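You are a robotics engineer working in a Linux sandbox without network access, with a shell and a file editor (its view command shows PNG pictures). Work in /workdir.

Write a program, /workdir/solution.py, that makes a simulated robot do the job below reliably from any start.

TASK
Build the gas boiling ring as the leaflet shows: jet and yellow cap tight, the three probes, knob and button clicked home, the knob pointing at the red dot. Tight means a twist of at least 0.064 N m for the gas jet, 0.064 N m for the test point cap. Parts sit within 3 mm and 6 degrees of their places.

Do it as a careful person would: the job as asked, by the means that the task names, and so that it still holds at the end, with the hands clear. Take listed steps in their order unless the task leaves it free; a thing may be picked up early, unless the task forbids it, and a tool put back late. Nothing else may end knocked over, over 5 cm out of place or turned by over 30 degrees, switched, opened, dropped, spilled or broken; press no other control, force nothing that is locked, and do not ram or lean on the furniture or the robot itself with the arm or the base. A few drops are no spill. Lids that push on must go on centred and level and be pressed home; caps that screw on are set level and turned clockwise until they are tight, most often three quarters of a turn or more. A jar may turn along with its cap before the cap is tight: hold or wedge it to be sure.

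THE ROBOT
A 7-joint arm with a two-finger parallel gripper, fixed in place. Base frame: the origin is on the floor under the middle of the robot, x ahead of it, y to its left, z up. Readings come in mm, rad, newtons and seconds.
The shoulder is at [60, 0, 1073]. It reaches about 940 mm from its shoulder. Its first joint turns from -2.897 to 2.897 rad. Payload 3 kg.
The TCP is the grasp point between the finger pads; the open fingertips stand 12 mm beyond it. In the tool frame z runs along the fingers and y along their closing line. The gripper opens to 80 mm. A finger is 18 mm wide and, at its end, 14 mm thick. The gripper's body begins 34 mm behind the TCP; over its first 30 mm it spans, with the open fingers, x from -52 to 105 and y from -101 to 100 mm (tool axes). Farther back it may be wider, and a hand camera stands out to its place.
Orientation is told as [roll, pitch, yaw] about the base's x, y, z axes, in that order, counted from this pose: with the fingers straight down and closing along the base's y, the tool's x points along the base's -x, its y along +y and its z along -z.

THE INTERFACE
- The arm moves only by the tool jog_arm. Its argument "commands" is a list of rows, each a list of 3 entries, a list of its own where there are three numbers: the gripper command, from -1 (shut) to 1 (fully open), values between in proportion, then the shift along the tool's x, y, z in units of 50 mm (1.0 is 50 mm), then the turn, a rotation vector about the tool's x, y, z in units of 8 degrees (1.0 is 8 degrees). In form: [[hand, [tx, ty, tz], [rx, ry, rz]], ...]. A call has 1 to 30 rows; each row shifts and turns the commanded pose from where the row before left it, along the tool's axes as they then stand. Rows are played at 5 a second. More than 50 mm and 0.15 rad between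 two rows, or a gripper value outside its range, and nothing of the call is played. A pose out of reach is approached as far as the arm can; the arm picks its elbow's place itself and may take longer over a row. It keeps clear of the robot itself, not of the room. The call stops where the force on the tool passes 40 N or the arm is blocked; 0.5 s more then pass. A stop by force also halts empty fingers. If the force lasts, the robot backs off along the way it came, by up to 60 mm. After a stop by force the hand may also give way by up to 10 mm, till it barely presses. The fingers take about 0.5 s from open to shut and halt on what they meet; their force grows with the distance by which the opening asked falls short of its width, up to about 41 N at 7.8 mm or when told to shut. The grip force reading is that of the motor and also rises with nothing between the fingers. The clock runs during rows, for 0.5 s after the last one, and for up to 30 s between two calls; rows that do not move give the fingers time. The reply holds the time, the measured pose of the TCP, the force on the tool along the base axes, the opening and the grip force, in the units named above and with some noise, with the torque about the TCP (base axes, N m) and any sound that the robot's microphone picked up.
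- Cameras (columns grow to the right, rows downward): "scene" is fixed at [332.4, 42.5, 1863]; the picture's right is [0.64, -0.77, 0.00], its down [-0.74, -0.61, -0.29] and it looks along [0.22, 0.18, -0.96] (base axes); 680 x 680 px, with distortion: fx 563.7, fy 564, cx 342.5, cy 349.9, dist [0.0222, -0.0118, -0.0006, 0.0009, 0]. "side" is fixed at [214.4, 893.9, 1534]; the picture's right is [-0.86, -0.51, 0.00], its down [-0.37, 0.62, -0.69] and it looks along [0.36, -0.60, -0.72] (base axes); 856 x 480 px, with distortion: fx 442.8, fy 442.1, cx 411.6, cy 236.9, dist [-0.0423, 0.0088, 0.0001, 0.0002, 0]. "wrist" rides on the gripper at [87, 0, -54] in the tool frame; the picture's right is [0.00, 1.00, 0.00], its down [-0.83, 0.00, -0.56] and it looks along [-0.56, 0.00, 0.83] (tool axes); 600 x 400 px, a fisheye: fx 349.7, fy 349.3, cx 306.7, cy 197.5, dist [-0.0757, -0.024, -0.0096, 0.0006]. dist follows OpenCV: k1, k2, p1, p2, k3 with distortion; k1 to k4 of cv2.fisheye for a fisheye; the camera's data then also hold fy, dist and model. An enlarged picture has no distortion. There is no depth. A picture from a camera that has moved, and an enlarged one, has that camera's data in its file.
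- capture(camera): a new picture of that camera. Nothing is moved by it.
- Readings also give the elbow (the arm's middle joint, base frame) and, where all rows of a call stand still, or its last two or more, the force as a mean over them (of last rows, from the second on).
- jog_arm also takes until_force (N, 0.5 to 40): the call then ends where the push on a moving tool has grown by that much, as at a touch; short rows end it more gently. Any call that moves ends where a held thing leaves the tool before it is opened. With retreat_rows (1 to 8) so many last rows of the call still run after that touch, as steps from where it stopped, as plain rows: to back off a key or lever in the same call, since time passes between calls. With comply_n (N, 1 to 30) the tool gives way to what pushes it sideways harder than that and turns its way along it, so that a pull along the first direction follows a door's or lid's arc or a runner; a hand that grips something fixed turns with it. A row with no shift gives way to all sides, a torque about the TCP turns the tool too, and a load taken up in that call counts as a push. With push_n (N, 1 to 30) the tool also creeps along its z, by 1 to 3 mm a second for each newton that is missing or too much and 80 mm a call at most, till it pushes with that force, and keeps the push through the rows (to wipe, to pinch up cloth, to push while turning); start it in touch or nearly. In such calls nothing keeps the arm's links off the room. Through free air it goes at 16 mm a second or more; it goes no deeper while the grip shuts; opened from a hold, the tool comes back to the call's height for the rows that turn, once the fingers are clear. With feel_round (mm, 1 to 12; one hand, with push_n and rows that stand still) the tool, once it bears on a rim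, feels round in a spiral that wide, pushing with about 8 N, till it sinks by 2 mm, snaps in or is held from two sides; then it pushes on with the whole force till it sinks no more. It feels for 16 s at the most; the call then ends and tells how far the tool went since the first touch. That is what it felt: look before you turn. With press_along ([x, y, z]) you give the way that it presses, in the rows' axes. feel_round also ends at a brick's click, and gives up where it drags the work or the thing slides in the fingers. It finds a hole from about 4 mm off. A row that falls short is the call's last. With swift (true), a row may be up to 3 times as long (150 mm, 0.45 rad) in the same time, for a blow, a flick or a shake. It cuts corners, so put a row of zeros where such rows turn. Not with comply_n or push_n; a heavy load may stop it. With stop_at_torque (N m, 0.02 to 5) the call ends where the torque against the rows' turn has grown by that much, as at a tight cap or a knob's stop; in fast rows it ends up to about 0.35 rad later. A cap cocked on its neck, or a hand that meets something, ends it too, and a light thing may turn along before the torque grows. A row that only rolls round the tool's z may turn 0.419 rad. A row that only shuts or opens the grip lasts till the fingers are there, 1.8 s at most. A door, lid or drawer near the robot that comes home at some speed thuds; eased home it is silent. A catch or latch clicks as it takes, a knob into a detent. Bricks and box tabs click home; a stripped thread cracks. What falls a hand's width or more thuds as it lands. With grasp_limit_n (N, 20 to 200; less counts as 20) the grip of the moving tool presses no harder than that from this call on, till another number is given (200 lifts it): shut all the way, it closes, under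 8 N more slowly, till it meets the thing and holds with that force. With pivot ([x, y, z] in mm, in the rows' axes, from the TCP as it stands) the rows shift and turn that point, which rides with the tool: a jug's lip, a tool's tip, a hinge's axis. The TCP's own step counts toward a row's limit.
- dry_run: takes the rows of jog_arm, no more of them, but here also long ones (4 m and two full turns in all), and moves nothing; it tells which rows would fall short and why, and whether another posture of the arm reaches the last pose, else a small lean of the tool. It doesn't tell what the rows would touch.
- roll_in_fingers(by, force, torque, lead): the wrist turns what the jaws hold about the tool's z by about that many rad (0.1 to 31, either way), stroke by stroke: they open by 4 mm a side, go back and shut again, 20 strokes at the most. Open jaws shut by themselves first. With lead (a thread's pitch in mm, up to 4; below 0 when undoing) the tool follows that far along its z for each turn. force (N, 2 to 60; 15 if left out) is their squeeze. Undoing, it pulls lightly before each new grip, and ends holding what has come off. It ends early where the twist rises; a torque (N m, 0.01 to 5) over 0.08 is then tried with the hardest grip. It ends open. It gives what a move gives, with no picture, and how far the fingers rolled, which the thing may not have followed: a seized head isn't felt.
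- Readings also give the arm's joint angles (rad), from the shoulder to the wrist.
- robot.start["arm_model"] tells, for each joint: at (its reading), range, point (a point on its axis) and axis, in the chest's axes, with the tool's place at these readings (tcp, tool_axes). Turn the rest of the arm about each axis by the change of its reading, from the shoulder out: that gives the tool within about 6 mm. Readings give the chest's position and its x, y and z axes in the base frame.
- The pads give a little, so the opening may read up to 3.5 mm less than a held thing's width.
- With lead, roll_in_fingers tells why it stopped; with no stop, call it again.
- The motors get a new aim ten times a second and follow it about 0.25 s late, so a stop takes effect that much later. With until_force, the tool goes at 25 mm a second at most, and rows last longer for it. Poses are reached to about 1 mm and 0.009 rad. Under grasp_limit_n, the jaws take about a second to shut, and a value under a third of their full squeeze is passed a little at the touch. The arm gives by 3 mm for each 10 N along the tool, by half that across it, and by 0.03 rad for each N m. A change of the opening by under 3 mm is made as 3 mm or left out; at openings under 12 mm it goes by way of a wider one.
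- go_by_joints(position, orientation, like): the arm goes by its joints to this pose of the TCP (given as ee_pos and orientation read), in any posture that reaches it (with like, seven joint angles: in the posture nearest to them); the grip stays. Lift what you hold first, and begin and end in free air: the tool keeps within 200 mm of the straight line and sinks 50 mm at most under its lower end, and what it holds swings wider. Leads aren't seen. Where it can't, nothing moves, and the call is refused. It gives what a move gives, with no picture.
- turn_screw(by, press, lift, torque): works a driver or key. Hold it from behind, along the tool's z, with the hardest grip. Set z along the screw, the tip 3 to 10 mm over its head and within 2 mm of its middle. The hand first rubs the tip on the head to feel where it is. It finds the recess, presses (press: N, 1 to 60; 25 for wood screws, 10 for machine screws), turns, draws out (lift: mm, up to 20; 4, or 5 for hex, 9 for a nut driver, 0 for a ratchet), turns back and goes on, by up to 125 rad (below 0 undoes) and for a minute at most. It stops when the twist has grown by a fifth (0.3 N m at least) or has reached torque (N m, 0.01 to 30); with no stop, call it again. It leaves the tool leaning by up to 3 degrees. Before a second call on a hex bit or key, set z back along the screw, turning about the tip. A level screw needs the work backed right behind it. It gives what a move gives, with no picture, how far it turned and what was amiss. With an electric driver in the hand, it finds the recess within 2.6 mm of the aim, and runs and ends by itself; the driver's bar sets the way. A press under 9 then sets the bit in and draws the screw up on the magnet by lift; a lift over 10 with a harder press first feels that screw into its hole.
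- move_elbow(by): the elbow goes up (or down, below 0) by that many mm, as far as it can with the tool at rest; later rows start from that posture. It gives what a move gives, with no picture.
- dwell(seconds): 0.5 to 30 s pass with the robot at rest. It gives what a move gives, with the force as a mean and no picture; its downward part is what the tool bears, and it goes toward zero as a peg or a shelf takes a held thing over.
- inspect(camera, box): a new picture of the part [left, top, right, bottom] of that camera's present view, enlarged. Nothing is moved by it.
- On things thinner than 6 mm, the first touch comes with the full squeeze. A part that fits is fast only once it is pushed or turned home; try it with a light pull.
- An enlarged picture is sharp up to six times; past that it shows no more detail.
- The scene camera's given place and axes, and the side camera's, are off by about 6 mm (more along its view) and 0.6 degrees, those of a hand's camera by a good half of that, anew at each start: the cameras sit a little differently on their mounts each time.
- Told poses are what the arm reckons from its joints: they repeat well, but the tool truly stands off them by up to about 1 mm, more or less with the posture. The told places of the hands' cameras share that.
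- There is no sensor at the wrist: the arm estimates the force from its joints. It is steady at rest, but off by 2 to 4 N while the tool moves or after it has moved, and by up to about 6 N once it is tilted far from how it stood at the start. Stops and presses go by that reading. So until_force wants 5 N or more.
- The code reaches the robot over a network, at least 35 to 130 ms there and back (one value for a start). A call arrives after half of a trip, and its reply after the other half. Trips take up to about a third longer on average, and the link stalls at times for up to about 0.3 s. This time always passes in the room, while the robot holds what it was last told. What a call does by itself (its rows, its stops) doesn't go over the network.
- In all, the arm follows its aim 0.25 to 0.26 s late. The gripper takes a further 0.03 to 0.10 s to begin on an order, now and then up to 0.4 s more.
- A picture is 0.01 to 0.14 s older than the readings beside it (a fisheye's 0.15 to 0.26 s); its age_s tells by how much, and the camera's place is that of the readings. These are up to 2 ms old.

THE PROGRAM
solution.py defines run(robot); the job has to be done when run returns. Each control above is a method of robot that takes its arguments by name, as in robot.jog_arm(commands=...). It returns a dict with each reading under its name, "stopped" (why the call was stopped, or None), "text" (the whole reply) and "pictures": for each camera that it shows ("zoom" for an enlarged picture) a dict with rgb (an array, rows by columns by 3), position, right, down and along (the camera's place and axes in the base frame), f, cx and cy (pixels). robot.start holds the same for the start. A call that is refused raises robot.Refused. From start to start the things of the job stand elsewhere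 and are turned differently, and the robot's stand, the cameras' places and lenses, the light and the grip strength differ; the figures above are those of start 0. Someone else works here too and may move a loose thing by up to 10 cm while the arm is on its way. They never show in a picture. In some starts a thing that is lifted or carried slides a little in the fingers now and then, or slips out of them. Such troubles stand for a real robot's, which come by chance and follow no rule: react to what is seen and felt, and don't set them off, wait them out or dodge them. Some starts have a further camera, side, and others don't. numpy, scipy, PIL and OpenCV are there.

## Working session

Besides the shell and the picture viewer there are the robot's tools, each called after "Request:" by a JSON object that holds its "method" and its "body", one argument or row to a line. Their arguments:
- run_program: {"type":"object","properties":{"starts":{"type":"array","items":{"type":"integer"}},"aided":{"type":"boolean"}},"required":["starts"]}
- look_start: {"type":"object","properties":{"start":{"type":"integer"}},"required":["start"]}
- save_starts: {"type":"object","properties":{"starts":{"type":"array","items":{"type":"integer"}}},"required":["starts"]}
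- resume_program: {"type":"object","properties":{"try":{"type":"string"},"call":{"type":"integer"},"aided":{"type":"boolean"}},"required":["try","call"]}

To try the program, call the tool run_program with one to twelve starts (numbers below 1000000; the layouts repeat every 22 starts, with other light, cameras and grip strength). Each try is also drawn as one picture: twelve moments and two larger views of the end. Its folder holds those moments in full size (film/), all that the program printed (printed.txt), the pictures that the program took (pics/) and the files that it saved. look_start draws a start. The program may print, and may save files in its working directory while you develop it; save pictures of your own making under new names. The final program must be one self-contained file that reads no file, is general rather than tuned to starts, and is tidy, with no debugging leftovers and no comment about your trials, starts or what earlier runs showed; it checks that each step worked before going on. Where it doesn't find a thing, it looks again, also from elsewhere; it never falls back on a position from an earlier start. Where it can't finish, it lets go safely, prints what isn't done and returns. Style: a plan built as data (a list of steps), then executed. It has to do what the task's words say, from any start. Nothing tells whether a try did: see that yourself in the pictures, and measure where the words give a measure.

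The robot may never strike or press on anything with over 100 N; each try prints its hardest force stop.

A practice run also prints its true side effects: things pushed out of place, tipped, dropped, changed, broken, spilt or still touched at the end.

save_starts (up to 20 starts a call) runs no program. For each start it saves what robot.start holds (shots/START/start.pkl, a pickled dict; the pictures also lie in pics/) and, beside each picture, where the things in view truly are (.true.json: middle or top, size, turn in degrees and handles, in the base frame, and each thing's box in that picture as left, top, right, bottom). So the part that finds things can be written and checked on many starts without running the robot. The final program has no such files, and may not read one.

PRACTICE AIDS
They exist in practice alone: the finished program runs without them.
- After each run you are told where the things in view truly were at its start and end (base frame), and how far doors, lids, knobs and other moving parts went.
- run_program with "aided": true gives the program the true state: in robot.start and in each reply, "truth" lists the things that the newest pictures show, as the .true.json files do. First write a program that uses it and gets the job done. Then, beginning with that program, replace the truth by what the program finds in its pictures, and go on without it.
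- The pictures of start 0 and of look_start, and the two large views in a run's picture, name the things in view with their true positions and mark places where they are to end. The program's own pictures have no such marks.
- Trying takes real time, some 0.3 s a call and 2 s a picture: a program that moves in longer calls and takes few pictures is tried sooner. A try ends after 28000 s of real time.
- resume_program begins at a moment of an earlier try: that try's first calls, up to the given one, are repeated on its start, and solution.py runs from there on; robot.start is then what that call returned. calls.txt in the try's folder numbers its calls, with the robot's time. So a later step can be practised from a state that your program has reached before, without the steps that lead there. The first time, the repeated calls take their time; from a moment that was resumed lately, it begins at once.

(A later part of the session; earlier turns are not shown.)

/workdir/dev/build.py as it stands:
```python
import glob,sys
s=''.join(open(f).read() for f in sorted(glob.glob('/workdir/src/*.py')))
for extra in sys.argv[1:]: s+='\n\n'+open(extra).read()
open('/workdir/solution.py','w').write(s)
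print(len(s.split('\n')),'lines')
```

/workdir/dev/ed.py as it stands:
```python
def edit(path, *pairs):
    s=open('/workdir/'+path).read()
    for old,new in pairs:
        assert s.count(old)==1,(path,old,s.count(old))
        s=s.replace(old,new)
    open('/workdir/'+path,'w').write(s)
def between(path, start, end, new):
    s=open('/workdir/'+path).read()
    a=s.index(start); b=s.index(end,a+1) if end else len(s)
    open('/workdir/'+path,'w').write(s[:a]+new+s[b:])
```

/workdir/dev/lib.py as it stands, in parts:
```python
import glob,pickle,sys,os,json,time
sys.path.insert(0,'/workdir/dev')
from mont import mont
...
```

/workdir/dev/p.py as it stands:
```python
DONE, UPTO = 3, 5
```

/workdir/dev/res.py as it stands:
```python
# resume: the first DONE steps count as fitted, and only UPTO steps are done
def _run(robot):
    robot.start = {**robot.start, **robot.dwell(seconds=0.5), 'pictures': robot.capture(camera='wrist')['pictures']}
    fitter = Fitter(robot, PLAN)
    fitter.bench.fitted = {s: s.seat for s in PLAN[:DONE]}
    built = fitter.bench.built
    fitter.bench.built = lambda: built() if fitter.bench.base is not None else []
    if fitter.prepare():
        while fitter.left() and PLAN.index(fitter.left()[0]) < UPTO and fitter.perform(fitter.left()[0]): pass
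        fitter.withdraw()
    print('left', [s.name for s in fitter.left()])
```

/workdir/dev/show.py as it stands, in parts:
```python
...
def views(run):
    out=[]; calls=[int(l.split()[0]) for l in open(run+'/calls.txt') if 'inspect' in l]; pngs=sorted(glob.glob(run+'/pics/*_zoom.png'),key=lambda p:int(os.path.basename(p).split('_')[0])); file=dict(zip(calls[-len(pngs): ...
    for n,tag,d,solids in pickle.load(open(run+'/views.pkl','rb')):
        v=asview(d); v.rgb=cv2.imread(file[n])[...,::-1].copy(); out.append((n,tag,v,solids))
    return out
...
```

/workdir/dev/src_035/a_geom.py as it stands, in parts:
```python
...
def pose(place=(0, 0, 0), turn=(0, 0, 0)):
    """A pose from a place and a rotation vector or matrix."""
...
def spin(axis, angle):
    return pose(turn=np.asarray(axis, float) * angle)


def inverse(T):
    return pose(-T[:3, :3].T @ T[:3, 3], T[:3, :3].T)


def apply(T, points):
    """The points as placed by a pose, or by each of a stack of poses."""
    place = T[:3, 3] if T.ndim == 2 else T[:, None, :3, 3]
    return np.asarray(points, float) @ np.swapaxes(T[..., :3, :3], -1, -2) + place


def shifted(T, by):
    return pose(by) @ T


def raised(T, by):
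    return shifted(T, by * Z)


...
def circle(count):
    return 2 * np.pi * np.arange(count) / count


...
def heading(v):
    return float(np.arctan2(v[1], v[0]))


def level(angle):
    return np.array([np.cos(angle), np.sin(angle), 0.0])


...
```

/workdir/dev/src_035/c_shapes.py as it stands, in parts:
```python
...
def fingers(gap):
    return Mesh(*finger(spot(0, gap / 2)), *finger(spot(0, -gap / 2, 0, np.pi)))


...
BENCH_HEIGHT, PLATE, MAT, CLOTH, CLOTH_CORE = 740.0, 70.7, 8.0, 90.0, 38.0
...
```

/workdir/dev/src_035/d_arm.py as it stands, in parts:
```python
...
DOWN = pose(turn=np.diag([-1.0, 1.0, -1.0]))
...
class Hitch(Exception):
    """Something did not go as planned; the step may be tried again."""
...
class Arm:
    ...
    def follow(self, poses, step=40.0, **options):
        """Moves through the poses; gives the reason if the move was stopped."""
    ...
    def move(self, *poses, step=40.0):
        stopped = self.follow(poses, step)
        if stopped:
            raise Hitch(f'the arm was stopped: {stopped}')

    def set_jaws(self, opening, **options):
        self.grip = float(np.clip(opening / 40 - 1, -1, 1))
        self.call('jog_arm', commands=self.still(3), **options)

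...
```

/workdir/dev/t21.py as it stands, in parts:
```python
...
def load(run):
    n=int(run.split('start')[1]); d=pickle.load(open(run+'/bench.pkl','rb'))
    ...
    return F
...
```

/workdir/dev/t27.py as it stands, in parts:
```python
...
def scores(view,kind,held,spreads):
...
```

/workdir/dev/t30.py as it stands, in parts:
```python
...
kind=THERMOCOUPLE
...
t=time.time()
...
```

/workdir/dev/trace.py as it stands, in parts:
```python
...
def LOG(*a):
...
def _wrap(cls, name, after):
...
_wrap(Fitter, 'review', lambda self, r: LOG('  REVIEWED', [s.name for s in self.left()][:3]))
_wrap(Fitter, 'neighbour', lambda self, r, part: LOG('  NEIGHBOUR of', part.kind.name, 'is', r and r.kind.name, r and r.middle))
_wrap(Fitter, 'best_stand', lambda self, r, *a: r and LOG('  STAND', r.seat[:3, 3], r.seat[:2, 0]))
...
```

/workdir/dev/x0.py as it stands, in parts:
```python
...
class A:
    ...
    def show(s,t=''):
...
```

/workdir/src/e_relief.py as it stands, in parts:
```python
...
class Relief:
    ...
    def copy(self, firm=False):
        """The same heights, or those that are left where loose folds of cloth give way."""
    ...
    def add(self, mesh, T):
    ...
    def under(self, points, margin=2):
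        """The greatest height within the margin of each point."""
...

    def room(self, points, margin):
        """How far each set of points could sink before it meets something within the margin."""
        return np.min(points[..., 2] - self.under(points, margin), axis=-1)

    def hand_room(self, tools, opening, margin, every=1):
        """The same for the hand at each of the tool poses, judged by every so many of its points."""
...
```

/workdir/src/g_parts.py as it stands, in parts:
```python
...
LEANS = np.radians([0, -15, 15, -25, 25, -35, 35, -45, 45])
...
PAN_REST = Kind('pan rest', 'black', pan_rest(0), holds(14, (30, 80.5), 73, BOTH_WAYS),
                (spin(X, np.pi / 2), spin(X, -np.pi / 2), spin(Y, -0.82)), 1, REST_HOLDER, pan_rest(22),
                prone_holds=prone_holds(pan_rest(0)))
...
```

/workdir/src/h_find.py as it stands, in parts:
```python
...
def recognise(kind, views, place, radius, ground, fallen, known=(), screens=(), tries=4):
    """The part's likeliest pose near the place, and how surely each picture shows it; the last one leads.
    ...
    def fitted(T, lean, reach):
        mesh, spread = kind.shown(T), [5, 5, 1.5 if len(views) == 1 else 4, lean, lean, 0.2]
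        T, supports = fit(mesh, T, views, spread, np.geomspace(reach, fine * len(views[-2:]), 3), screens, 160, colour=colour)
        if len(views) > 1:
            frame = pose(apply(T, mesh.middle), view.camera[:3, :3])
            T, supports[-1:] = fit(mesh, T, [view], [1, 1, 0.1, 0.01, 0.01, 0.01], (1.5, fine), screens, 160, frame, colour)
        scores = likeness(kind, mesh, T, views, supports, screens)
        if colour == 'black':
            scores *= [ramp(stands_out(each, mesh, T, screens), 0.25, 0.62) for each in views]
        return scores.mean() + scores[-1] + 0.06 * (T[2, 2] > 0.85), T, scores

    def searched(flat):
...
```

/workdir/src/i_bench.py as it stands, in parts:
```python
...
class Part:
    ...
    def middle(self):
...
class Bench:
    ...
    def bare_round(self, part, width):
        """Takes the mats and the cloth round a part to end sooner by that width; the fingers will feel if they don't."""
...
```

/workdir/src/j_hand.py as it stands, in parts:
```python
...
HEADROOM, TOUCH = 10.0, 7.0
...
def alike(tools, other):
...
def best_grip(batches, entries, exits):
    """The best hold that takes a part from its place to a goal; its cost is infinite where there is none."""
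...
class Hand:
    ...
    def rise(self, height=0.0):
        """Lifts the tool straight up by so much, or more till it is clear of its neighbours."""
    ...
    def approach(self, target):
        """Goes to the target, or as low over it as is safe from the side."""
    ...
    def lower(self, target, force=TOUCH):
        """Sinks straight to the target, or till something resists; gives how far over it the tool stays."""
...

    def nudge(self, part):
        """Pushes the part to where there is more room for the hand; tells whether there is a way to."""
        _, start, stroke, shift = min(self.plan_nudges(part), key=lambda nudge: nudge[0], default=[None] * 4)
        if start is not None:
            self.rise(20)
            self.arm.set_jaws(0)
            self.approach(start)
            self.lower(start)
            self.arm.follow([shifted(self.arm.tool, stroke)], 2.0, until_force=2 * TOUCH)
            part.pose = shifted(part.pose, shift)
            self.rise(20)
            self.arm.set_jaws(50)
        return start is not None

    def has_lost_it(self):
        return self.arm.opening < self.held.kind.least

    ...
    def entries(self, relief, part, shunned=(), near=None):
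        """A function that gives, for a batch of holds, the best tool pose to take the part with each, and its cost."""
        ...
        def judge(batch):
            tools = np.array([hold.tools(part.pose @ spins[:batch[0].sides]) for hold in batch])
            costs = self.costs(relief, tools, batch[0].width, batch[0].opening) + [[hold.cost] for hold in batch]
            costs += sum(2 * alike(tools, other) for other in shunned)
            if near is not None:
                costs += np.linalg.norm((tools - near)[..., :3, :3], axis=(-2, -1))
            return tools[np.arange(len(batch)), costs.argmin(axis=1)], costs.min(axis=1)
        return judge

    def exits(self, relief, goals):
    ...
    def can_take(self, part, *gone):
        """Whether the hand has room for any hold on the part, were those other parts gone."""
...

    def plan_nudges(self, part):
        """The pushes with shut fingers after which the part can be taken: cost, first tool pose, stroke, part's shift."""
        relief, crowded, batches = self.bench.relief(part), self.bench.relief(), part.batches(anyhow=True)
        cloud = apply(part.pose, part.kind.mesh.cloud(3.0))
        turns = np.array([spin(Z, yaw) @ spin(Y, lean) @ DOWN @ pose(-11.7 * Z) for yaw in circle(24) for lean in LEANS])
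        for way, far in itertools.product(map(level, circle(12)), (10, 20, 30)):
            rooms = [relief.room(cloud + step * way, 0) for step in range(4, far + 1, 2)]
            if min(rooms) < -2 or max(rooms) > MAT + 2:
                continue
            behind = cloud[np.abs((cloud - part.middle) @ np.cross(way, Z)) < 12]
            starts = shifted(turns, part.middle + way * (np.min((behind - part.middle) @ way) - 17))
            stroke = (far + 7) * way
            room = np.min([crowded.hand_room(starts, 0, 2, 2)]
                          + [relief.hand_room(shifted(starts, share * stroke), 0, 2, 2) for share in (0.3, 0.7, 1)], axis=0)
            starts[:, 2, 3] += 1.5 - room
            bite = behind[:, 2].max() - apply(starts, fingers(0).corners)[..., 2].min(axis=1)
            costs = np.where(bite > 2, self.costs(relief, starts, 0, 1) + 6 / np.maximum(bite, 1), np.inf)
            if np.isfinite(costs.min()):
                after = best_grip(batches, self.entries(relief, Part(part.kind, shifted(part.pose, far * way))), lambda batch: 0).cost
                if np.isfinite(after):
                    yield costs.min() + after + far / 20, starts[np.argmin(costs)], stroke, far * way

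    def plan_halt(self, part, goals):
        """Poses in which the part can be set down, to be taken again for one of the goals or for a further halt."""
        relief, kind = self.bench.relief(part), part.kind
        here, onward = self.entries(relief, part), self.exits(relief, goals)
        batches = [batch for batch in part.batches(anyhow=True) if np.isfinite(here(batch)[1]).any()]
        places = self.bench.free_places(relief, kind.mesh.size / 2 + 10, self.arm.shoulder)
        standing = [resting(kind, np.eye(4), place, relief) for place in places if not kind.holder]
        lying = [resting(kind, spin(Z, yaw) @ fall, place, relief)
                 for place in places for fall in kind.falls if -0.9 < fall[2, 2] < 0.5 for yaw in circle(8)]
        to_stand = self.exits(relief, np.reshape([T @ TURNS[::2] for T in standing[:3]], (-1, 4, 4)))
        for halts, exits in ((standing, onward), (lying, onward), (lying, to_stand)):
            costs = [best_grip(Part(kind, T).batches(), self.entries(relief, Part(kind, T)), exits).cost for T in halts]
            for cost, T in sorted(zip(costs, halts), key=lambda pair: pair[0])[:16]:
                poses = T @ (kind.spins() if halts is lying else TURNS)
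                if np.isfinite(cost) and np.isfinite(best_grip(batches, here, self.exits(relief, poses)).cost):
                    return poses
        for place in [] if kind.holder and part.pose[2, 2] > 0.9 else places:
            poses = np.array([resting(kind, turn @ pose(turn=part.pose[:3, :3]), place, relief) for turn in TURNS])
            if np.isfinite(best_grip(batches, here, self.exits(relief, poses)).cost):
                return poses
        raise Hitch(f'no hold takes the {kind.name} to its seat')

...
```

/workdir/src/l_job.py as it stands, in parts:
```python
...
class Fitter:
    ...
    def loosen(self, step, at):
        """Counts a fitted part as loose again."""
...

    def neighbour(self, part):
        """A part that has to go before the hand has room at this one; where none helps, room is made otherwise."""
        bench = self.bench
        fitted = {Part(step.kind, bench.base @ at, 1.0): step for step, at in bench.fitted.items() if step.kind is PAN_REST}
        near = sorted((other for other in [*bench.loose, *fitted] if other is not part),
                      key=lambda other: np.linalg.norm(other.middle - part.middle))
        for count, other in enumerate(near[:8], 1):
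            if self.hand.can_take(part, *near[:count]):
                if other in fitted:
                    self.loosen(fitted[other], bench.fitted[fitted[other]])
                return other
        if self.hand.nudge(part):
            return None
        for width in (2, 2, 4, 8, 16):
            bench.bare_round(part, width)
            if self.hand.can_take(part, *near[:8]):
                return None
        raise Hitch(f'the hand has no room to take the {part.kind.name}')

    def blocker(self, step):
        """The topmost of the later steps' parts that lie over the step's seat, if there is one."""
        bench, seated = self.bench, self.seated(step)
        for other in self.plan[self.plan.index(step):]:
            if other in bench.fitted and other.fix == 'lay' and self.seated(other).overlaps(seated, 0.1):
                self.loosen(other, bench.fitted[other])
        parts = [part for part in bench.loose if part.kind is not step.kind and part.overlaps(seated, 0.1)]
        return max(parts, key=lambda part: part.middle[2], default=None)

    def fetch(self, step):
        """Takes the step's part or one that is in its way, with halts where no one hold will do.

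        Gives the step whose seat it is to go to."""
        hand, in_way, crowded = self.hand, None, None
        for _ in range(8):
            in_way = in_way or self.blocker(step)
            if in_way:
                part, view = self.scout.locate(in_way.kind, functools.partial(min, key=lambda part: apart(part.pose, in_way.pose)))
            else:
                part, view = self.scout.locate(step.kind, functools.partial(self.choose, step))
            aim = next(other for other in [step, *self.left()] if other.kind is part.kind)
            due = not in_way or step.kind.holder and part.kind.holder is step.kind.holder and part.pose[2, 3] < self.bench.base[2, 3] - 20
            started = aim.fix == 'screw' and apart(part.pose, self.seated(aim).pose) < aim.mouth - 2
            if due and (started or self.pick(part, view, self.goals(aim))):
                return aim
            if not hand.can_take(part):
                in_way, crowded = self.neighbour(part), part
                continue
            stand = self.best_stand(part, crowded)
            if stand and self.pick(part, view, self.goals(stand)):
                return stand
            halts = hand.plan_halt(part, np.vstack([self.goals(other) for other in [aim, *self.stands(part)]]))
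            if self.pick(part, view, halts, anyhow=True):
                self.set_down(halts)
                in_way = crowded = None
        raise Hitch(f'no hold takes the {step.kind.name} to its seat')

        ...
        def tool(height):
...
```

```bash
cd /workdir; cut -c1-170 runs/036_start10/trace.txt | grep -vE "RECOVERED|REVIEWED|^\[[0-9]+\]       " | sed -n 6,170p
```

```text
[30]   refine gas knob True 0.43 at [369.5  33.3 754.2] tilt 0 err [0.5 0.3 0.2] truetilt 0
[32]   refine burner cap True 0.49 at [416.  407.8 752.8] tilt 24 err [ 0.  -0.2 -1.2] truetilt 24
[35]   refine thermocouple True 0.42 at [516.7  77.1 745.6] tilt 93 err [ 0.7  1.1 -0.4] truetilt 90
[37]   refine thermocouple True 0.42 at [516.5  76.9 745.6] tilt 93 err [ 0.5  0.9 -0.4] truetilt 90
[37]   plan none
[37]   NEIGHBOUR of thermocouple is None None
[39]   refine thermocouple True 0.42 at [516.3  76.7 745.5] tilt 93 err [ 0.3  0.7 -0.5] truetilt 90
[39]   plan none
[39]   NEIGHBOUR of thermocouple is None None
[41]   refine thermocouple True 0.42 at [516.4  76.8 745.5] tilt 92 err [ 0.4  0.8 -0.5] truetilt 90
[41]   plan none
[41]   NEIGHBOUR of thermocouple is pilot burner [569.7  21.4 772.5]
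[43]   refine pilot burner True 0.57 at [570.6  20.4 772.8] tilt 0 err [ 0.6  0.4 -0.2] truetilt 0
[43]   plan cost 0.4 at [-0. -0. 33.] hold lean 0 tool x [-0.8  0.7  0. ] z [-0.  0. -1.]
[46]   refine pilot burner True 0.50 at [569.5  20.8 774.8] tilt 0 err [-0.5  0.8  1.8] truetilt 0
[46]   plan cost 0.4 at [ 0. -0. 33.] hold lean 0 tool x [-0.8  0.6 -0. ] z [ 0.  0. -1.]
[51]   lower -0.1 [ 0.4 -0.5] F [2.7, 0.3, 1.4]
[52]   grasp 11.0/12 skew 0.0 [ 0.7 -0.  32.9]
[55]   gauge [-1.6  0.2  0.5] [-0.  -2.8 -0. ] 0.20 0.30 n50 at [575.6 187.2 871.5] tilt 3 err [-0.4 -0.8  1.5] truetilt 0
[55]      base 0.42 [-0.2 -0.6 -0.2]
[59]   lower 0.2 [-0.4  0.1] F [2.0, 0.4, 0.3]
[60]   gauge [-0.2 -0.   0.2] [ 0.2 -0.   0. ] 0.29 0.29 n50 at [573.9 186.3 852. ] tilt 0 err [-0.1  0.3  1. ] truetilt 3
[60]      base 0.46 [-0.1 -0.2  0.1]
[63]     jog_arm {'until_force': 7.0} [574.7, 186.2, 854.2] F [1.9, 0.9, -0.3] w 11.0 ['stopped in row 3: touch']
[63]   lower 12.3 [0.  0.3] F [1.9, 0.9, -0.3]
[64]     jog_arm {'push_n': 8, 'feel_round': 5} [574.4, 186.7, 846.1] F [0.4, 0.3, 0.6] w 11.0 ['stopped in row 10: it sank and bears again, or is held from two sides']
[67]     jog_arm {'until_force': 7.0} [574.6, 185.9, 845.8] F [-0.2, 0.5, 1.6] w 11.0 ['stopped in row 3: touch']
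[67]   lower 3.9 [ 0.  -0.1] F [-0.2, 0.5, 1.6]
[67]   offered [0.1 0.1 1.9]
[68]     jog_arm {'push_n': 30} [573.8, 186.4, 842.9] F [-13.4, -2.2, 31.1] w 11.7 ['heard: snap']
[72]      base 0.46 [0.2 0.5 0. ]
[72]   seat pilot burner [ 0.2  0.  -0.1] [ 0.1 -0.3  5.3] 0.47
[74]   refine thermocouple True 0.37 at [517.4  77.2 745.2] tilt 90 err [ 1.4  1.2 -0.8] truetilt 90
[74]   plan none
[74]   HALT [ 464.1 -113.1  753.6] [-0. -1.  0.]
[74]   plan cost 14.4 at [ 7.9  2.9 27.3] hold lean 86 tool x [0.2 1.  0.3] z [ 0.   0.3 -1. ]
[77]   refine thermocouple True 0.41 at [516.8  76.7 746.4] tilt 90 err [0.8 0.7 0.4] truetilt 90
[77]   plan cost 14.1 at [ 7.9  2.9 27.2] hold lean 87 tool x [0.2 1.  0.3] z [ 0.   0.3 -1. ]
[81]     jog_arm {'until_force': 7.0} [517.5, 79.5, 761.9] F [0.2, 0.4, 3.0] w 74.4 ['stopped in row 6: touch']
[81]   lower 7.6 [ 0.2 -0.2] F [0.2, 0.4, 3.0]
[85]     move_elbow {} [515.9, 50.2, 805.2] F [1.0, -0.3, 0.5] w 0.0 []
[89]   lower 0.4 [0.3 0.5] F [2.6, 0.9, 1.4]
[90]    MOVED pan rest [1. 3. 0.] tilt 2 2
[90]    MOVED pan rest [0. 2. 0.] tilt 2 2
[90]    MOVED pan rest [-1.  3.  0.] tilt 2 2
[90]    MOVED pan rest [-2.  3.  0.] tilt 2 2
[90]    MOVED knob bezel [2. 6. 0.] tilt 0 0
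[90]    MOVED thermocouple [1. 4. 0.] tilt 90 90
[90]    MOVED spark button [-1.  5.  0.] tilt 0 0
[92] HITCH the fingers met something 8 mm over the thermocouple
[96]   refine thermocouple True 0.32 at [517.9  79.2 749.3] tilt 101 err [ 0.9 -0.8  3.3] truetilt 90
[96]   plan none
[96]   HALT [524.6 -42.2 760.9] [-1.   0.2 -0.2]
[96]   plan cost 11.9 at [ 7.9 -1.9 26.4] hold lean 100 tool x [-0.2 -0.9 -0.4] z [ 0.1  0.4 -0.9]
[98]     move_elbow {} [513.8, 59.1, 808.5] F [1.3, -1.0, 0.2] w 59.4 []
[100]   refine thermocouple True 0.15 at [518.6  78.3 751.1] tilt 103 err [ 1.6 -1.7  5.1] truetilt 90
[100]   plan cost 11.8 at [ 7.9  1.1 26.2] hold lean 101 tool x [-0.2 -0.9 -0.4] z [ 0.1  0.4 -0.9]
[105]     jog_arm {'until_force': 7.0} [518.6, 79.3, 763.1] F [3.1, -0.2, 1.4] w 72.4 ['stopped in row 4: touch']
[105]   lower 3.9 [-0.2 -0. ] F [3.1, -0.2, 1.4]
[112]   lower 0.3 [ 0.3 -0. ] F [1.9, 1.3, 1.9]
[113]    MOVED thermocouple [0. 2. 0.] tilt 90 90
[113]    MOVED spark button [0. 2. 0.] tilt 0 0
[115] HITCH the fingers met something 4 mm over the thermocouple
[119]   refine thermocouple True 0.33 at [517.6  82.8 745.5] tilt 92 err [ 0.6  0.8 -0.5] truetilt 90
[119]   plan none
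[119]   HALT [ 464.1 -113.1  753.6] [-0. -1.  0.]
[119]   plan cost 14.8 at [ 8.1 -4.9 27.7] hold lean 92 tool x [-0.1 -0.9 -0.4] z [ 0.   0.4 -0.9]
[122]   refine thermocouple True 0.29 at [518.5  82.3 746.4] tilt 90 err [1.5 0.3 0.4] truetilt 90
[122]   plan cost 14.4 at [ 8.1 -1.9 28. ] hold lean 90 tool x [-0.1 -0.9 -0.4] z [ 0.   0.4 -0.9]
[126]     jog_arm {'until_force': 7.0} [518.7, 80.1, 760.8] F [1.9, 0.7, 0.7] w 71.7 ['stopped in row 5: touch']
[126]   lower 6.3 [ 0.4 -0.2] F [1.9, 0.7, 0.7]
[133]   lower 0.5 [0.3 0.3] F [1.8, 0.1, 3.3]
[136] HITCH the fingers met something 6 mm over the thermocouple
[140]   refine thermocouple True 0.29 at [518.6  80.8 749.2] tilt 104 err [ 1.6 -1.2  3.2] truetilt 90
[140]   plan none
[140]   HALT [524.1 -43.  762.7] [-0.9  0.2 -0.2]
[140]   plan cost 13.9 at [ 7.8 -1.9 26. ] hold lean 103 tool x [0.2 0.9 0.4] z [ 0.1  0.4 -0.9]
[144]   refine thermocouple True 0.33 at [517.3  84.6 755.8] tilt 121 err [0.3 2.6 9.8] truetilt 90
[144]   plan none
[146]   refine thermocouple True 0.26 at [516.6  85.3 755.7] tilt 121 err [-0.4  3.3  9.7] truetilt 90
[146]   plan none
[146]   HALT [521.6 -36.2 777.6] [-0.9 -0.  -0.5]
[146]   plan cost 11.0 at [ 6.9 -4.9 23.8] hold lean 118 tool x [-0.   0.9  0.4] z [-0.   0.4 -0.9]
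[149]   refine thermocouple True 0.23 at [516.6  85.2 754.8] tilt 122 err [-0.4  3.2  8.8] truetilt 90
[149]   plan cost 11.2 at [ 6.9 -1.9 23.8] hold lean 118 tool x [-0.1  0.9  0.4] z [-0.   0.4 -0.9]
[154]   lower 0.3 [0.6 0.4] F [1.7, 0.5, 2.0]
[155]    MOVED thermocouple [-23.  17.   1.] tilt 90 88
[155] HITCH the fingers shut on 0.0 mm, not on the thermocouple
[156]    MOVED thermocouple [-3.  2. -1.] tilt 88 90
[159]   refine thermocouple False 0.23 at [516.6  85.2 754.8] tilt 122 err [ 25.6 -15.8   8.8] truetilt 90
[161] find_parts 1s wanted 1 found 1
[163]   refine thermocouple True 0.34 at [491.4 101.3 745.7] tilt 88 err [ 0.4  0.3 -0.3] truetilt 90
[165]   refine thermocouple True 0.36 at [491.2 101.4 745.9] tilt 89 err [ 0.2  0.4 -0.1] truetilt 90
[165]   plan none
[165] HITCH the hand has no room to take the thermocouple
[169]   refine thermocouple True 0.36 at [491.  101.5 746. ] tilt 88 err [-0.   0.5 -0. ] truetilt 90
[169]   plan none
[169] HITCH the hand has no room to take the thermocouple
[173]   refine thermocouple True 0.35 at [491.3 101.5 746.2] tilt 89 err [0.3 0.5 0.2] truetilt 90
[173]   plan none
[173] HITCH the hand has no room to take the thermocouple
[177]   refine thermocouple True 0.36 at [491.3 101.3 746.3] tilt 88 err [0.3 0.3 0.3] truetilt 90
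[177]   plan none
[177] HITCH the hand has no room to take the thermocouple
[181]   refine thermocouple True 0.36 at [491.  101.5 746.3] tilt 87 err [0.  0.5 0.3] truetilt 90
[181]   plan none
[181] HITCH the hand has no room to take the thermocouple
[185]   refine thermocouple True 0.34 at [491.  101.5 746.5] tilt 87 err [-0.   0.5  0.5] truetilt 90
[185]   plan none
[185] HITCH the hand has no room to take the thermocouple
[189]   refine thermocouple True 0.37 at [490.8 101.5 746.8] tilt 87 err [-0.2  0.5  0.8] truetilt 90
[189]   plan none
[189] HITCH the hand has no room to take the thermocouple
[193]   refine thermocouple True 0.36 at [490.9 101.5 746.9] tilt 88 err [-0.1  0.5  0.9] truetilt 90
[193]   plan none
[193] HITCH the hand has no room to take the thermocouple
[197]   refine thermocouple True 0.34 at [490.9 101.5 747. ] tilt 87 err [-0.1  0.5  1. ] truetilt 90
[197]   plan none
[197]   HALT [ 464.1 -113.1  753.6] [-0. -1.  0.]
[197]   plan cost 19.5 at [ 8.2 -4.3 23.2] hold lean 99 tool x [0.1 0.9 0.4] z [ 0.   0.4 -0.9]
[200]   refine thermocouple False 0.34 at [490.9 101.5 747. ] tilt 87 err [-0.1  0.5  1. ] truetilt 90
[203]   refine thermocouple True 0.44 at [491.1 101.6 747.2] tilt 90 err [0.1 0.6 1.2] truetilt 90
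[203]   plan cost 19.4 at [ 8.1 -4.3 14.3] hold lean 102 tool x [0.1 0.9 0.4] z [ 0.   0.4 -0.9]
[209]   lower 0.0 [ 0.4 -0.4] F [1.7, 0.0, 0.9]
[210]    MOVED thermocouple [11. 14.  0.] tilt 90 90
[210]   grasp 10.3/12 skew -1.0 [-16.    4.4   1.8]
[211]     jog_arm {} [500.1, 90.0, 795.7] F [1.7, -0.3, 0.0] w 0.0 ['stopped in row 4: the held thing left the tool']
[211] HITCH the arm was stopped: stopped in row 4: the held thing left the tool; the commanded pose is now the measured one
[215]   refine thermocouple False 1.00 at [505.7 103.8 767.6] tilt 0 err [  3.7 -19.2  21.6] truetilt 90
[217] find_parts 1s wanted 1 found 1
[220]   refine thermocouple False 0.16 at [500.8 104.1 745.6] tilt 90 err [ -1.2 -18.9  -0.4] truetilt 90
[231] find_parts 3s wanted 1 found 1
[233]   refine thermocouple False 0.22 at [322.4 117.9 745.5] tilt 90 err [-179.6   -5.1   -0.5] truetilt 90
[249] find_parts 2s wanted 1 found 0
[262] find_parts 3s wanted 1 found 1
[264]   refine thermocouple True 0.16 at [499.5 102.9 745.6] tilt 90 err [ -2.5 -20.1  -0.4] truetilt 90
[266]   refine thermocouple False 0.16 at [499.5 102.9 745.6] tilt 90 err [ -2.5 -20.1  -0.4] truetilt 90
[268] find_parts 1s wanted 1 found 1
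[270]   refine thermocouple False 0.15 at [498.7 104.8 745.6] tilt 90 err [ -3.3 -18.2  -0.4] truetilt 90
[282] find_parts 3s wanted 1 found 1
[284]   refine thermocouple False 0.21 at [322.1 120.6 745.6] tilt 90 err [-179.9   -2.4   -0.4] truetilt 90
[296] find_parts 2s wanted 1 found 1
[298]   refine thermocouple False 0.20 at [ 653.1 -289.3  857.6] tilt 1 err [ 151.1 -412.3  111.6] truetilt 90
[298] HITCH the thermocouple is not to be seen
[313] find_parts 2s wanted 1 found 1
[315]   refine thermocouple True 0.22 at [497.8 107.1 756.3] tilt 124 err [ -4.2 -15.9  10.3] truetilt 90
[317]   refine thermocouple True 0.15 at [499.4  99.7 767.6] tilt 0 err [ -2.6 -23.3  21.6] truetilt 90
[317]   plan cost 4.5 at [-7.  0. 28.] hold lean 30 tool x [0.1 0.9 0.5] z [ 0.   0.5 -0.9]
[321]   refine thermocouple False 0.15 at [499.4  99.7 767.6] tilt 0 err [ -2.6 -23.3  21.6] truetilt 90
[324]   refine thermocouple False 0.15 at [499.4  99.7 767.6] tilt 0 err [ -2.6 -23.3  21.6] truetilt 90
[324] HITCH the thermocouple is no longer where it was seen
[324] STEP thermocouple False clock 1601 real 1430
```

```bash
cd /workdir; cat > /tmp/e4.py <<'E'
import sys; sys.path.insert(0,'/workdir/dev')
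from ed import *
between('src/j_hand.py','    def nudge(self, part):','    def has_lost_it(self):','''    def nudge(self, part):
        """Pushes the part to where there is more room for the hand, if there is a way to."""
        arm = self.arm
        for _, start, stroke, shift in sorted(self.plan_nudges(part), key=lambda nudge: nudge[0])[:1]:
            self.rise(20)
            arm.set_jaws(0)
            self.approach(start)
            start = raised(start, max(self.lower(raised(start, -6)) - 4.8, -0.5))
            arm.move(start)
            arm.follow([shifted(start, stroke)], 2.0, until_force=2 * TOUCH)
            part.pose = shifted(part.pose, shift)
            self.rise(20)
            arm.set_jaws(50)

''')
between('src/j_hand.py','    def plan_nudges(self, part):','    def plan_halt(self, part, goals):','''    def can_nudge(self, part, *gone):
        return any(self.plan_nudges(part, *gone))

    def plan_nudges(self, part, *gone):
        """The pushes with shut fingers after which the part can be taken: cost, first tool pose, stroke, part's shift."""
        relief, batches = self.bench.relief(part, *gone), part.batches(anyhow=True)
        cloud, tips = apply(part.pose, part.kind.mesh.cloud(3.0)), fingers(0).cloud(3.0)
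        crowded = relief.copy()
        crowded.add(part.kind.mesh, part.pose)
        turns = np.array([spin(Z, yaw) @ spin(Y, lean) @ DOWN @ pose(-11.7 * Z) for yaw in circle(24) for lean in LEANS])
        for way, far in itertools.product(map(level, circle(12) + heading(self.bench.base[:, 0])), (10, 20, 30)):
            gaps = cloud[:, 2] - relief.under(cloud + np.arange(0, far + 1, 2)[:, None, None] * way, 0)
            jams = np.sum(gaps < -2, axis=1)
            if jams[-1] > 2 or jams.max() > 2 + jams[0] * (part.pose[2, 2] < 0.9) or gaps[-1].min() > MAT + 2:
                continue
            behind = cloud[np.abs((cloud - part.middle) @ np.cross(way, Z)) < 12]
            rear = np.min(behind @ way)
            starts = shifted(turns, part.middle + (rear - part.middle @ way - 17) * way)
            starts[:, 2, 3] += 1.5 - np.minimum(crowded.hand_room(starts, 0, 2, 2), relief.hand_room(shifted(starts, 14 * way), 0, 2, 2))
            points = apply(starts, tips)
            lead = np.max(np.where(points[..., 2] < behind[:, 2].max() - 2, points @ way, rear - 99), axis=1)
            strokes = (rear + far - lead)[:, None] * way
            costs = np.where(lead > rear - 30, self.costs(relief, starts, 0, 1), np.inf)
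            for share in (0.5, 1):
                costs[relief.hand_room(np.array(list(map(shifted, starts, share * strokes))), 0, 2, 2) < 0.7] = np.inf
            best, pushed = np.argmin(costs), Part(part.kind, shifted(part.pose, far * way))
            if np.isfinite(costs[best]):
                after = best_grip(batches, self.entries(relief, pushed), lambda batch: 0).cost
                if np.isfinite(after):
                    yield costs[best] + after + far / 20, starts[best], strokes[best], far * way

''')
edit('src/j_hand.py',("""            costs += sum(2 * alike(tools, other) for other in shunned)
            if near is not None:
""","""            costs += sum(2 * alike(tools, other) for other in shunned)
            if batch[0].sides == 1:
                turned = np.array([tool[0] @ inverse(hold.at) for tool, hold in zip(tools, batch)])
                costs[relief.room(apply(turned, part.kind.mesh.cloud(4.0)), 0) < -MAT - 2] = np.inf
            if near is not None:
"""))
between('src/l_job.py','    def neighbour(self, part):','    def blocker(self, step):','''    def make_room(self, part):
        """Gives a part that has to go before the hand has room at this one; else nudges it, else doubts the map."""
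        bench, hand = self.bench, self.hand
        fitted = {Part(step.kind, bench.base @ at, 1.0): step for step, at in bench.fitted.items() if step.kind is PAN_REST}
        near = sorted((other for other in [*bench.loose, *fitted] if other is not part),
                      key=lambda other: np.linalg.norm(other.middle - part.middle))[:8]
        for test in (hand.can_take, hand.can_nudge):
            if test(part, *near):
                count = next(count for count in range(len(near) + 1) if test(part, *near[:count]))
                if not count:
                    return hand.nudge(part)
                other = near[count - 1]
                if other in fitted:
                    self.loosen(fitted[other], bench.fitted[fitted[other]])
                return other
        for width in (2, 2, 4, 8, 16):
            bench.bare_round(part, width)
            if hand.can_take(part, *near):
                return None
        raise Hitch(f'the hand has no room to take the {part.kind.name}')

''')
edit('src/l_job.py',("self.neighbour(part)","self.make_room(part)"))
edit('dev/trace.py',("_wrap(Fitter, 'neighbour',","_wrap(Hand, 'nudge', lambda self, r, part: LOG('  NUDGED', part.middle))\n_wrap(Fitter, 'make_room',"))
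edit('src/e_relief.py',("""    def room(self, points, margin):
""",'''    def bears(self, points, middle):
        """Whether a thing made up of the points touches the heights on all sides of its middle."""
        feet = points[points[:, 2] < self.under(points, 4) + 3] - middle
        return all(np.any(feet @ level(way) > -3) for way in circle(8))

    def room(self, points, margin):
'''))
edit('src/h_find.py',("""        return scores.mean() + scores[-1] + 0.06 * (T[2, 2] > 0.85), T, scores
""","""        borne = T[2, 2] > 0.85 or ground.bears(apply(T, mesh.cloud(4.0)), apply(T, mesh.middle))
        return scores.mean() + scores[-1] + 0.06 * (T[2, 2] > 0.85) + 0.15 * borne, T, scores
"""))
E
python /tmp/e4.py; cat >> dev/t30.py <<'E'
b.loose=[p]
for c,s,st,sh in sorted(h.plan_nudges(p),key=lambda n:n[0]): print(f'{c:.1f}',s[:3,3],s[:3,0],s[:3,2],st,sh)
V=[x for x in views('runs/036_start10') if x[1]=='refine']
for i,(n,tag,v,solids) in enumerate(V):
    if n in (96,100,140,144,146,149):
        T=solids[0][1]; T0=V[i-1][3][0][1]; T2,s=recognise(kind,[V[i-1][2],v] if n in (100,144,149) else [v],apply(T,kind.mesh.middle),20,b.ground,(False,True),[T0]); print(n,apply(T,kind.mesh.middle),apply(T2,kind.mesh.middle),T2[:3,2],s)
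E
python dev/t30.py | tail -n +15; python dev/show.py runs/036_start10 37,96,100,144,165,203,220,264 4 380
```

```text
1.6914246082305908
13.1 [480.37  51.79 761.39] [ 0.23 -0.88 -0.42] [-0.11  0.41 -0.91] [30.11 15.87  0.  ] [26.54 13.99  0.  ]
13.3 [503.32  47.66 761.39] [ 0.23 -0.88 -0.42] [-0.11  0.41 -0.91] [15.86 25.18  0.  ] [10.66 16.92  0.  ]
13.6 [517.69  47.79 761.39] [ 0.23 -0.88 -0.42] [-0.11  0.41 -0.91] [ 1.04 26.88  0.  ] [0.39 9.99 0.  ]
13.6 [483.23  49.4  761.58] [-0.35  0.61  0.71] [-0.35  0.61 -0.71] [19.74 10.4   0.  ] [17.69  9.32  0.  ]
14.0 [552.25  50.77 761.39] [-0.23  0.88  0.42] [-0.11  0.41 -0.91] [-34.53  21.75   0.  ] [-25.38  15.99   0.  ]
14.3 [503.32  47.66 761.39] [ 0.23 -0.88 -0.42] [-0.11  0.41 -0.91] [10.53 16.72  0.  ] [5.33 8.46 0.  ]
14.4 [531.58  47.37 761.39] [ 0.23 -0.88 -0.42] [-0.11  0.41 -0.91] [-13.13  24.92   0.  ] [-4.66  8.85  0.  ]
14.9 [552.25  50.77 761.39] [-0.23  0.88  0.42] [-0.11  0.41 -0.91] [-26.07  16.42   0.  ] [-16.92  10.66   0.  ]
15.9 [482.45  50.75 761.49] [-0.41  0.71  0.57] [-0.29  0.5  -0.82] [10.87  5.73  0.  ] [8.85 4.66 0.  ]Traceback (most recent call last):
  File "/workdir/dev/t30.py", line 18, in <module>
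    V=[x for x in views('runs/036_start10') if x[1]=='refine']
                  ~~~~~^^^^^^^^^^^^^^^^^^^^
  File "/workdir/dev/show.py", line 6, in views
    v=asview(d); v.rgb=cv2.imread(file[n])[...,::-1].copy(); out.append((n,tag,v,solids))
                                  ~~~~^^^
KeyError: 3
Traceback (most recent call last):
  File "/workdir/dev/show.py", line 12, in <module>
    for n,tag,v,solids in views(run):
                          ~~~~~^^^^^
  File "/workdir/dev/show.py", line 6, in views
    v=asview(d); v.rgb=cv2.imread(file[n])[...,::-1].copy(); out.append((n,tag,v,solids))
                                  ~~~~^^^
KeyError: 3
```

```bash
cd /workdir; cat > /tmp/e5.py <<'E'
import sys; sys.path.insert(0,'/workdir/dev')
from ed import *
edit('src/j_hand.py',("""        for way, far in itertools.product(map(level, circle(12) + heading(self.bench.base[:, 0])), (10, 20, 30)):
""","""        for angle, far in itertools.product(circle(12), (10, 20, 30)):
            way = level(heading(part.pose[:, 2]) + angle)
"""),("yield costs[best] + after + far / 20,","yield costs[best] + after + far / 20 + 3 * abs(np.sin(2 * angle)),"))
edit('dev/show.py',("""    for n,tag,d,solids in pickle.load(open(run+'/views.pkl','rb')):
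""","""    V=pickle.load(open(run+'/views.pkl','rb')); off=min(file)-V[0][0]; file={k-off:f for k,f in file.items()}
    for n,tag,d,solids in V:
"""))
E
python /tmp/e5.py; python dev/t30.py | tail -n +15; python dev/show.py runs/036_start10 37,96,100,144,165,203,220,264 4 380
```

```text
1.511040210723877
13.6 [521.02  47.32 761.49] [-0.21  0.79  0.57] [-0.15  0.55 -0.82] [-2.42 28.71  0.  ] [-0.84  9.96  0.  ]
15.7 [485.51  48.91 761.39] [ 0.23 -0.88 -0.42] [-0.11  0.41 -0.91] [28.82 20.05  0.  ] [24.63 17.13  0.  ]
16.0 [536.44  45.29 761.49] [-0.21  0.79  0.57] [-0.15  0.55 -0.82] [-20.72  29.78   0.  ] [-11.42  16.42   0.  ]
16.6 [485.51  48.91 761.39] [ 0.23 -0.88 -0.42] [-0.11  0.41 -0.91] [20.62 14.34  0.  ] [16.42 11.42  0.  ]
16.7 [473.76  68.16 761.39] [ 0.23 -0.88 -0.42] [-0.11  0.41 -0.91] [31.16  2.63  0.  ] [29.89  2.52  0.  ]
16.9 [507.06  47.34 761.39] [ 0.23 -0.88 -0.42] [-0.11  0.41 -0.91] [ 9.12 19.41  0.  ] [4.25 9.05 0.  ]
17.2 [507.51  45.63 761.49] [-0.21  0.79  0.57] [-0.15  0.55 -0.82] [13.22 28.14  0.  ] [ 8.51 18.1   0.  ]
17.3 [557.98  53.45 761.39] [-0.23  0.88  0.42] [-0.11  0.41 -0.91] [-35.44  16.65   0.  ] [-27.15  12.76   0.  ]
18.2 [485.51  48.91 761.39] [ 0.23 -0.88 -0.42] [-0.11  0.41 -0.91] [12.41  8.63  0.  ] [8.21 5.71 0.  ]
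19.2 [535.98  47.   761.39] [ 0.23 -0.88 -0.42] [-0.11  0.41 -0.91] [-15.26  21.93   0.  ] [-5.71  8.21  0.  ]
19.8 [557.98  53.45 761.39] [-0.23  0.88  0.42] [-0.11  0.41 -0.91] [-26.39  12.4    0.  ] [-18.1    8.51   0.  ]
96 [517.95  79.23 749.34] [517.3   81.86 744.93] [-0.99  0.09 -0.04] [0.33]
100 [518.6   78.31 751.08] [517.71  73.46 755.02] [-1.    0.05 -0.01] [0.11 0.25]
140 [518.6   80.84 749.22] [517.87  82.41 746.33] [-0.99  0.1  -0.05] [0.33]
144 [517.26  84.61 755.79] [517.52  81.88 745.41] [-1.    0.01  0.  ] [0.2 0.2]
146 [516.62  85.28 755.7 ] [516.62  85.28 755.7 ] [-0.86 -0.04 -0.52] [0.26]
149 [516.63  85.22 754.8 ] [521.41  82.11 745.46] [ 1.   -0.01  0.  ] [0.23 0.18]
```

View /workdir/v/a.png

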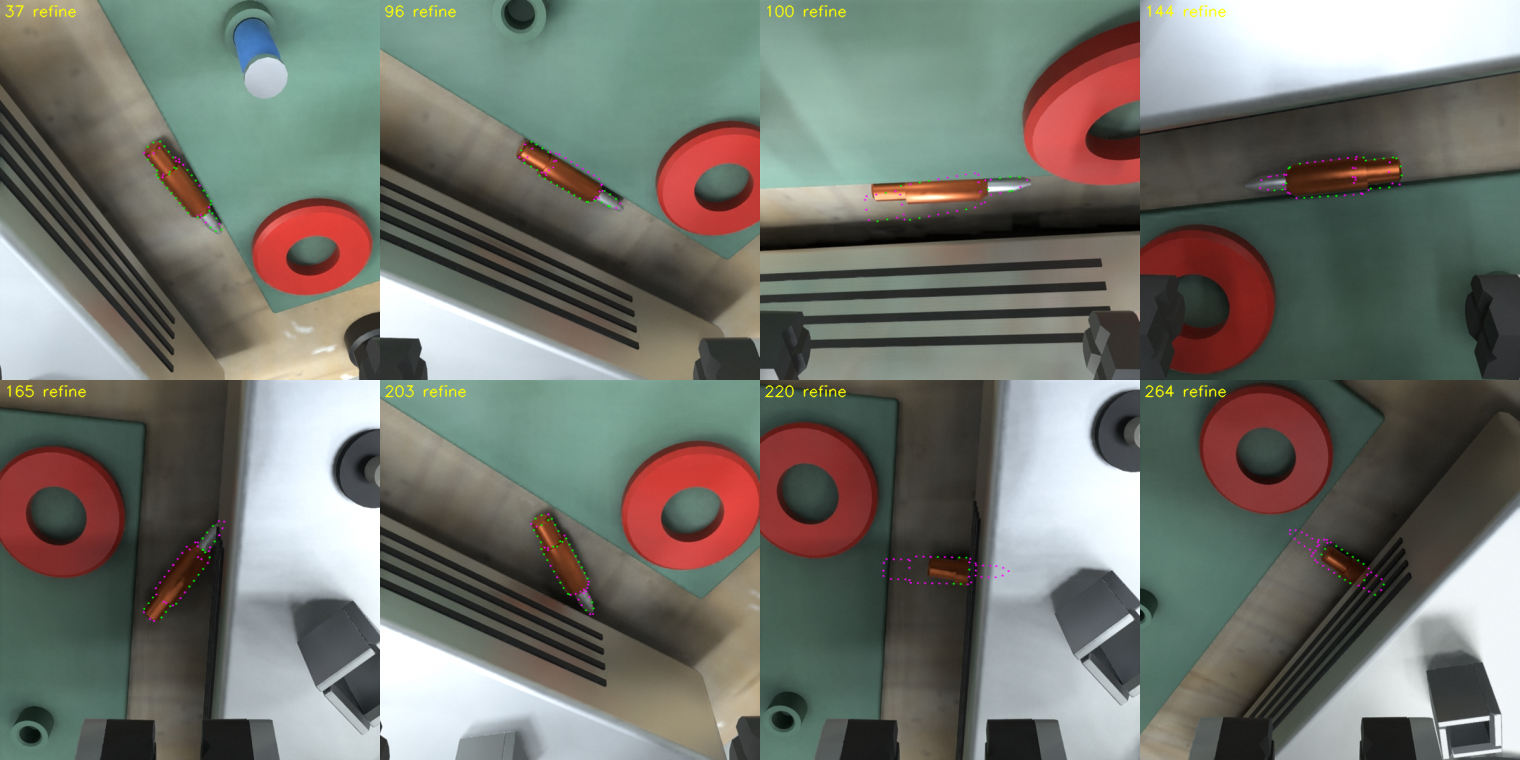

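```bash
cd /workdir; python dev/build.py dev/trace.py dev/res.py dev/p.py; ls -t v | head -50 | tr '\n' ' '
```

```text
2364 lines
a.png b.png leaf.png sc1.png sc0.png 
```

Request:
{"method": "resume_program", "body": {
  "try": "runs/035_start10",
  "call": 252,
  "aided": true
}}

```text
start 10: the program ran to its end; ended at 4925 s after 1598 calls; force stops 3, the hardest at 40 N; side effects: none; picture: runs/037_start10/film.png
truly, at the start (base frame, mm): gas boiling ring middle [560.0, 230.0, 788.0], turned -92.0 degrees; spill ring middle [597.0, 545.0, 757.0], turned -90.0 degrees; burner body middle [497.0, 773.0, 762.0], turned 17.0 degrees; flame ring middle [424.0, 533.0, 757.0], turned 50.0 degrees; burner cap middle [416.0, 408.0, 754.0], turned -158.0 degrees; pan rest middle [668.0, 17.0, 787.0], turned -4.0 degrees; pan rest middle [664.0, -42.0, 787.0], turned -4.0 degrees; pan rest middle [659.0, -102.0, 787.0], turned -4.0 degrees; pan rest middle [655.0, -162.0, 787.0], turned -4.0 degrees; knob bezel middle [461.0, 40.0, 752.0], turned -13.0 degrees; gas jet middle [536.0, -165.0, 755.0], turned 84.0 degrees; igniter middle [566.0, -35.0, 774.0], turned -94.0 degrees; thermocouple middle [561.0, -90.0, 776.0], turned -94.0 degrees; pilot burner middle [570.0, 20.0, 773.0], turned -94.0 degrees; gas knob middle [398.0, -35.0, 758.0], turned 95.0 degrees; spark button middle [505.0, -111.0, 756.0], turned -94.0 degrees
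truly, at the end (base frame, mm): gas boiling ring middle [560.0, 230.0, 788.0], turned -92.0 degrees; spill ring middle [598.0, 545.0, 757.0], turned -90.0 degrees; burner body middle [497.0, 773.0, 762.0], turned 17.0 degrees; flame ring middle [424.0, 533.0, 757.0], turned 50.0 degrees; burner cap middle [416.0, 405.0, 753.0], turned -157.0 degrees; pan rest middle [681.0, 280.0, 849.0], turned 133.0 degrees; pan rest middle [662.0, -42.0, 787.0], turned -5.0 degrees; pan rest middle [658.0, -102.0, 787.0], turned -5.0 degrees; pan rest middle [653.0, -162.0, 787.0], turned -5.0 degrees; knob bezel middle [432.0, 626.0, 752.0], turned -10.0 degrees; gas jet middle [575.0, 230.0, 832.0], turned 157.0 degrees; igniter middle [577.0, 274.0, 837.0], turned 178.0 degrees; thermocouple middle [516.0, 76.0, 746.0], turned -89.0 degrees; pilot burner middle [569.0, 20.0, 773.0], turned -95.0 degrees; gas knob middle [369.0, 33.0, 754.0], turned 128.0 degrees; spark button middle [505.0, -110.0, 756.0], turned -94.0 degrees
thermocouple: no hold takes the thermocouple to its seat
thermocouple: no hold takes the thermocouple to its seat
thermocouple: no hold takes the thermocouple to its seat
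thermocouple: no hold takes the thermocouple to its seat
thermocouple: no hold takes the thermocouple to its seat
thermocouple: no hold takes the thermocouple to its seat
thermocouple: no hold takes the thermocouple to its seat
thermocouple: no hold takes the thermocouple to its seat
thermocouple: no hold takes the thermocouple to its seat
thermocouple: no hold takes the thermocouple to its seat
thermocouple: no hold takes the thermocouple to its seat
thermocouple: no hold takes the thermocouple to its seat
thermocouple: no hold takes the thermocouple to its seat
thermocouple: no hold takes the thermocouple to its seat
thermocouple: no hold takes the thermocouple to its seat
left ['thermocouple', 'pilot burner', 'spill ring', 'burner body', 'flame ring', 'burner cap', 'pan rest 1', 'pan rest 2', 'pan rest 3', 'pan rest 4', 'knob bezel', 'gas knob', 'spark button']
```

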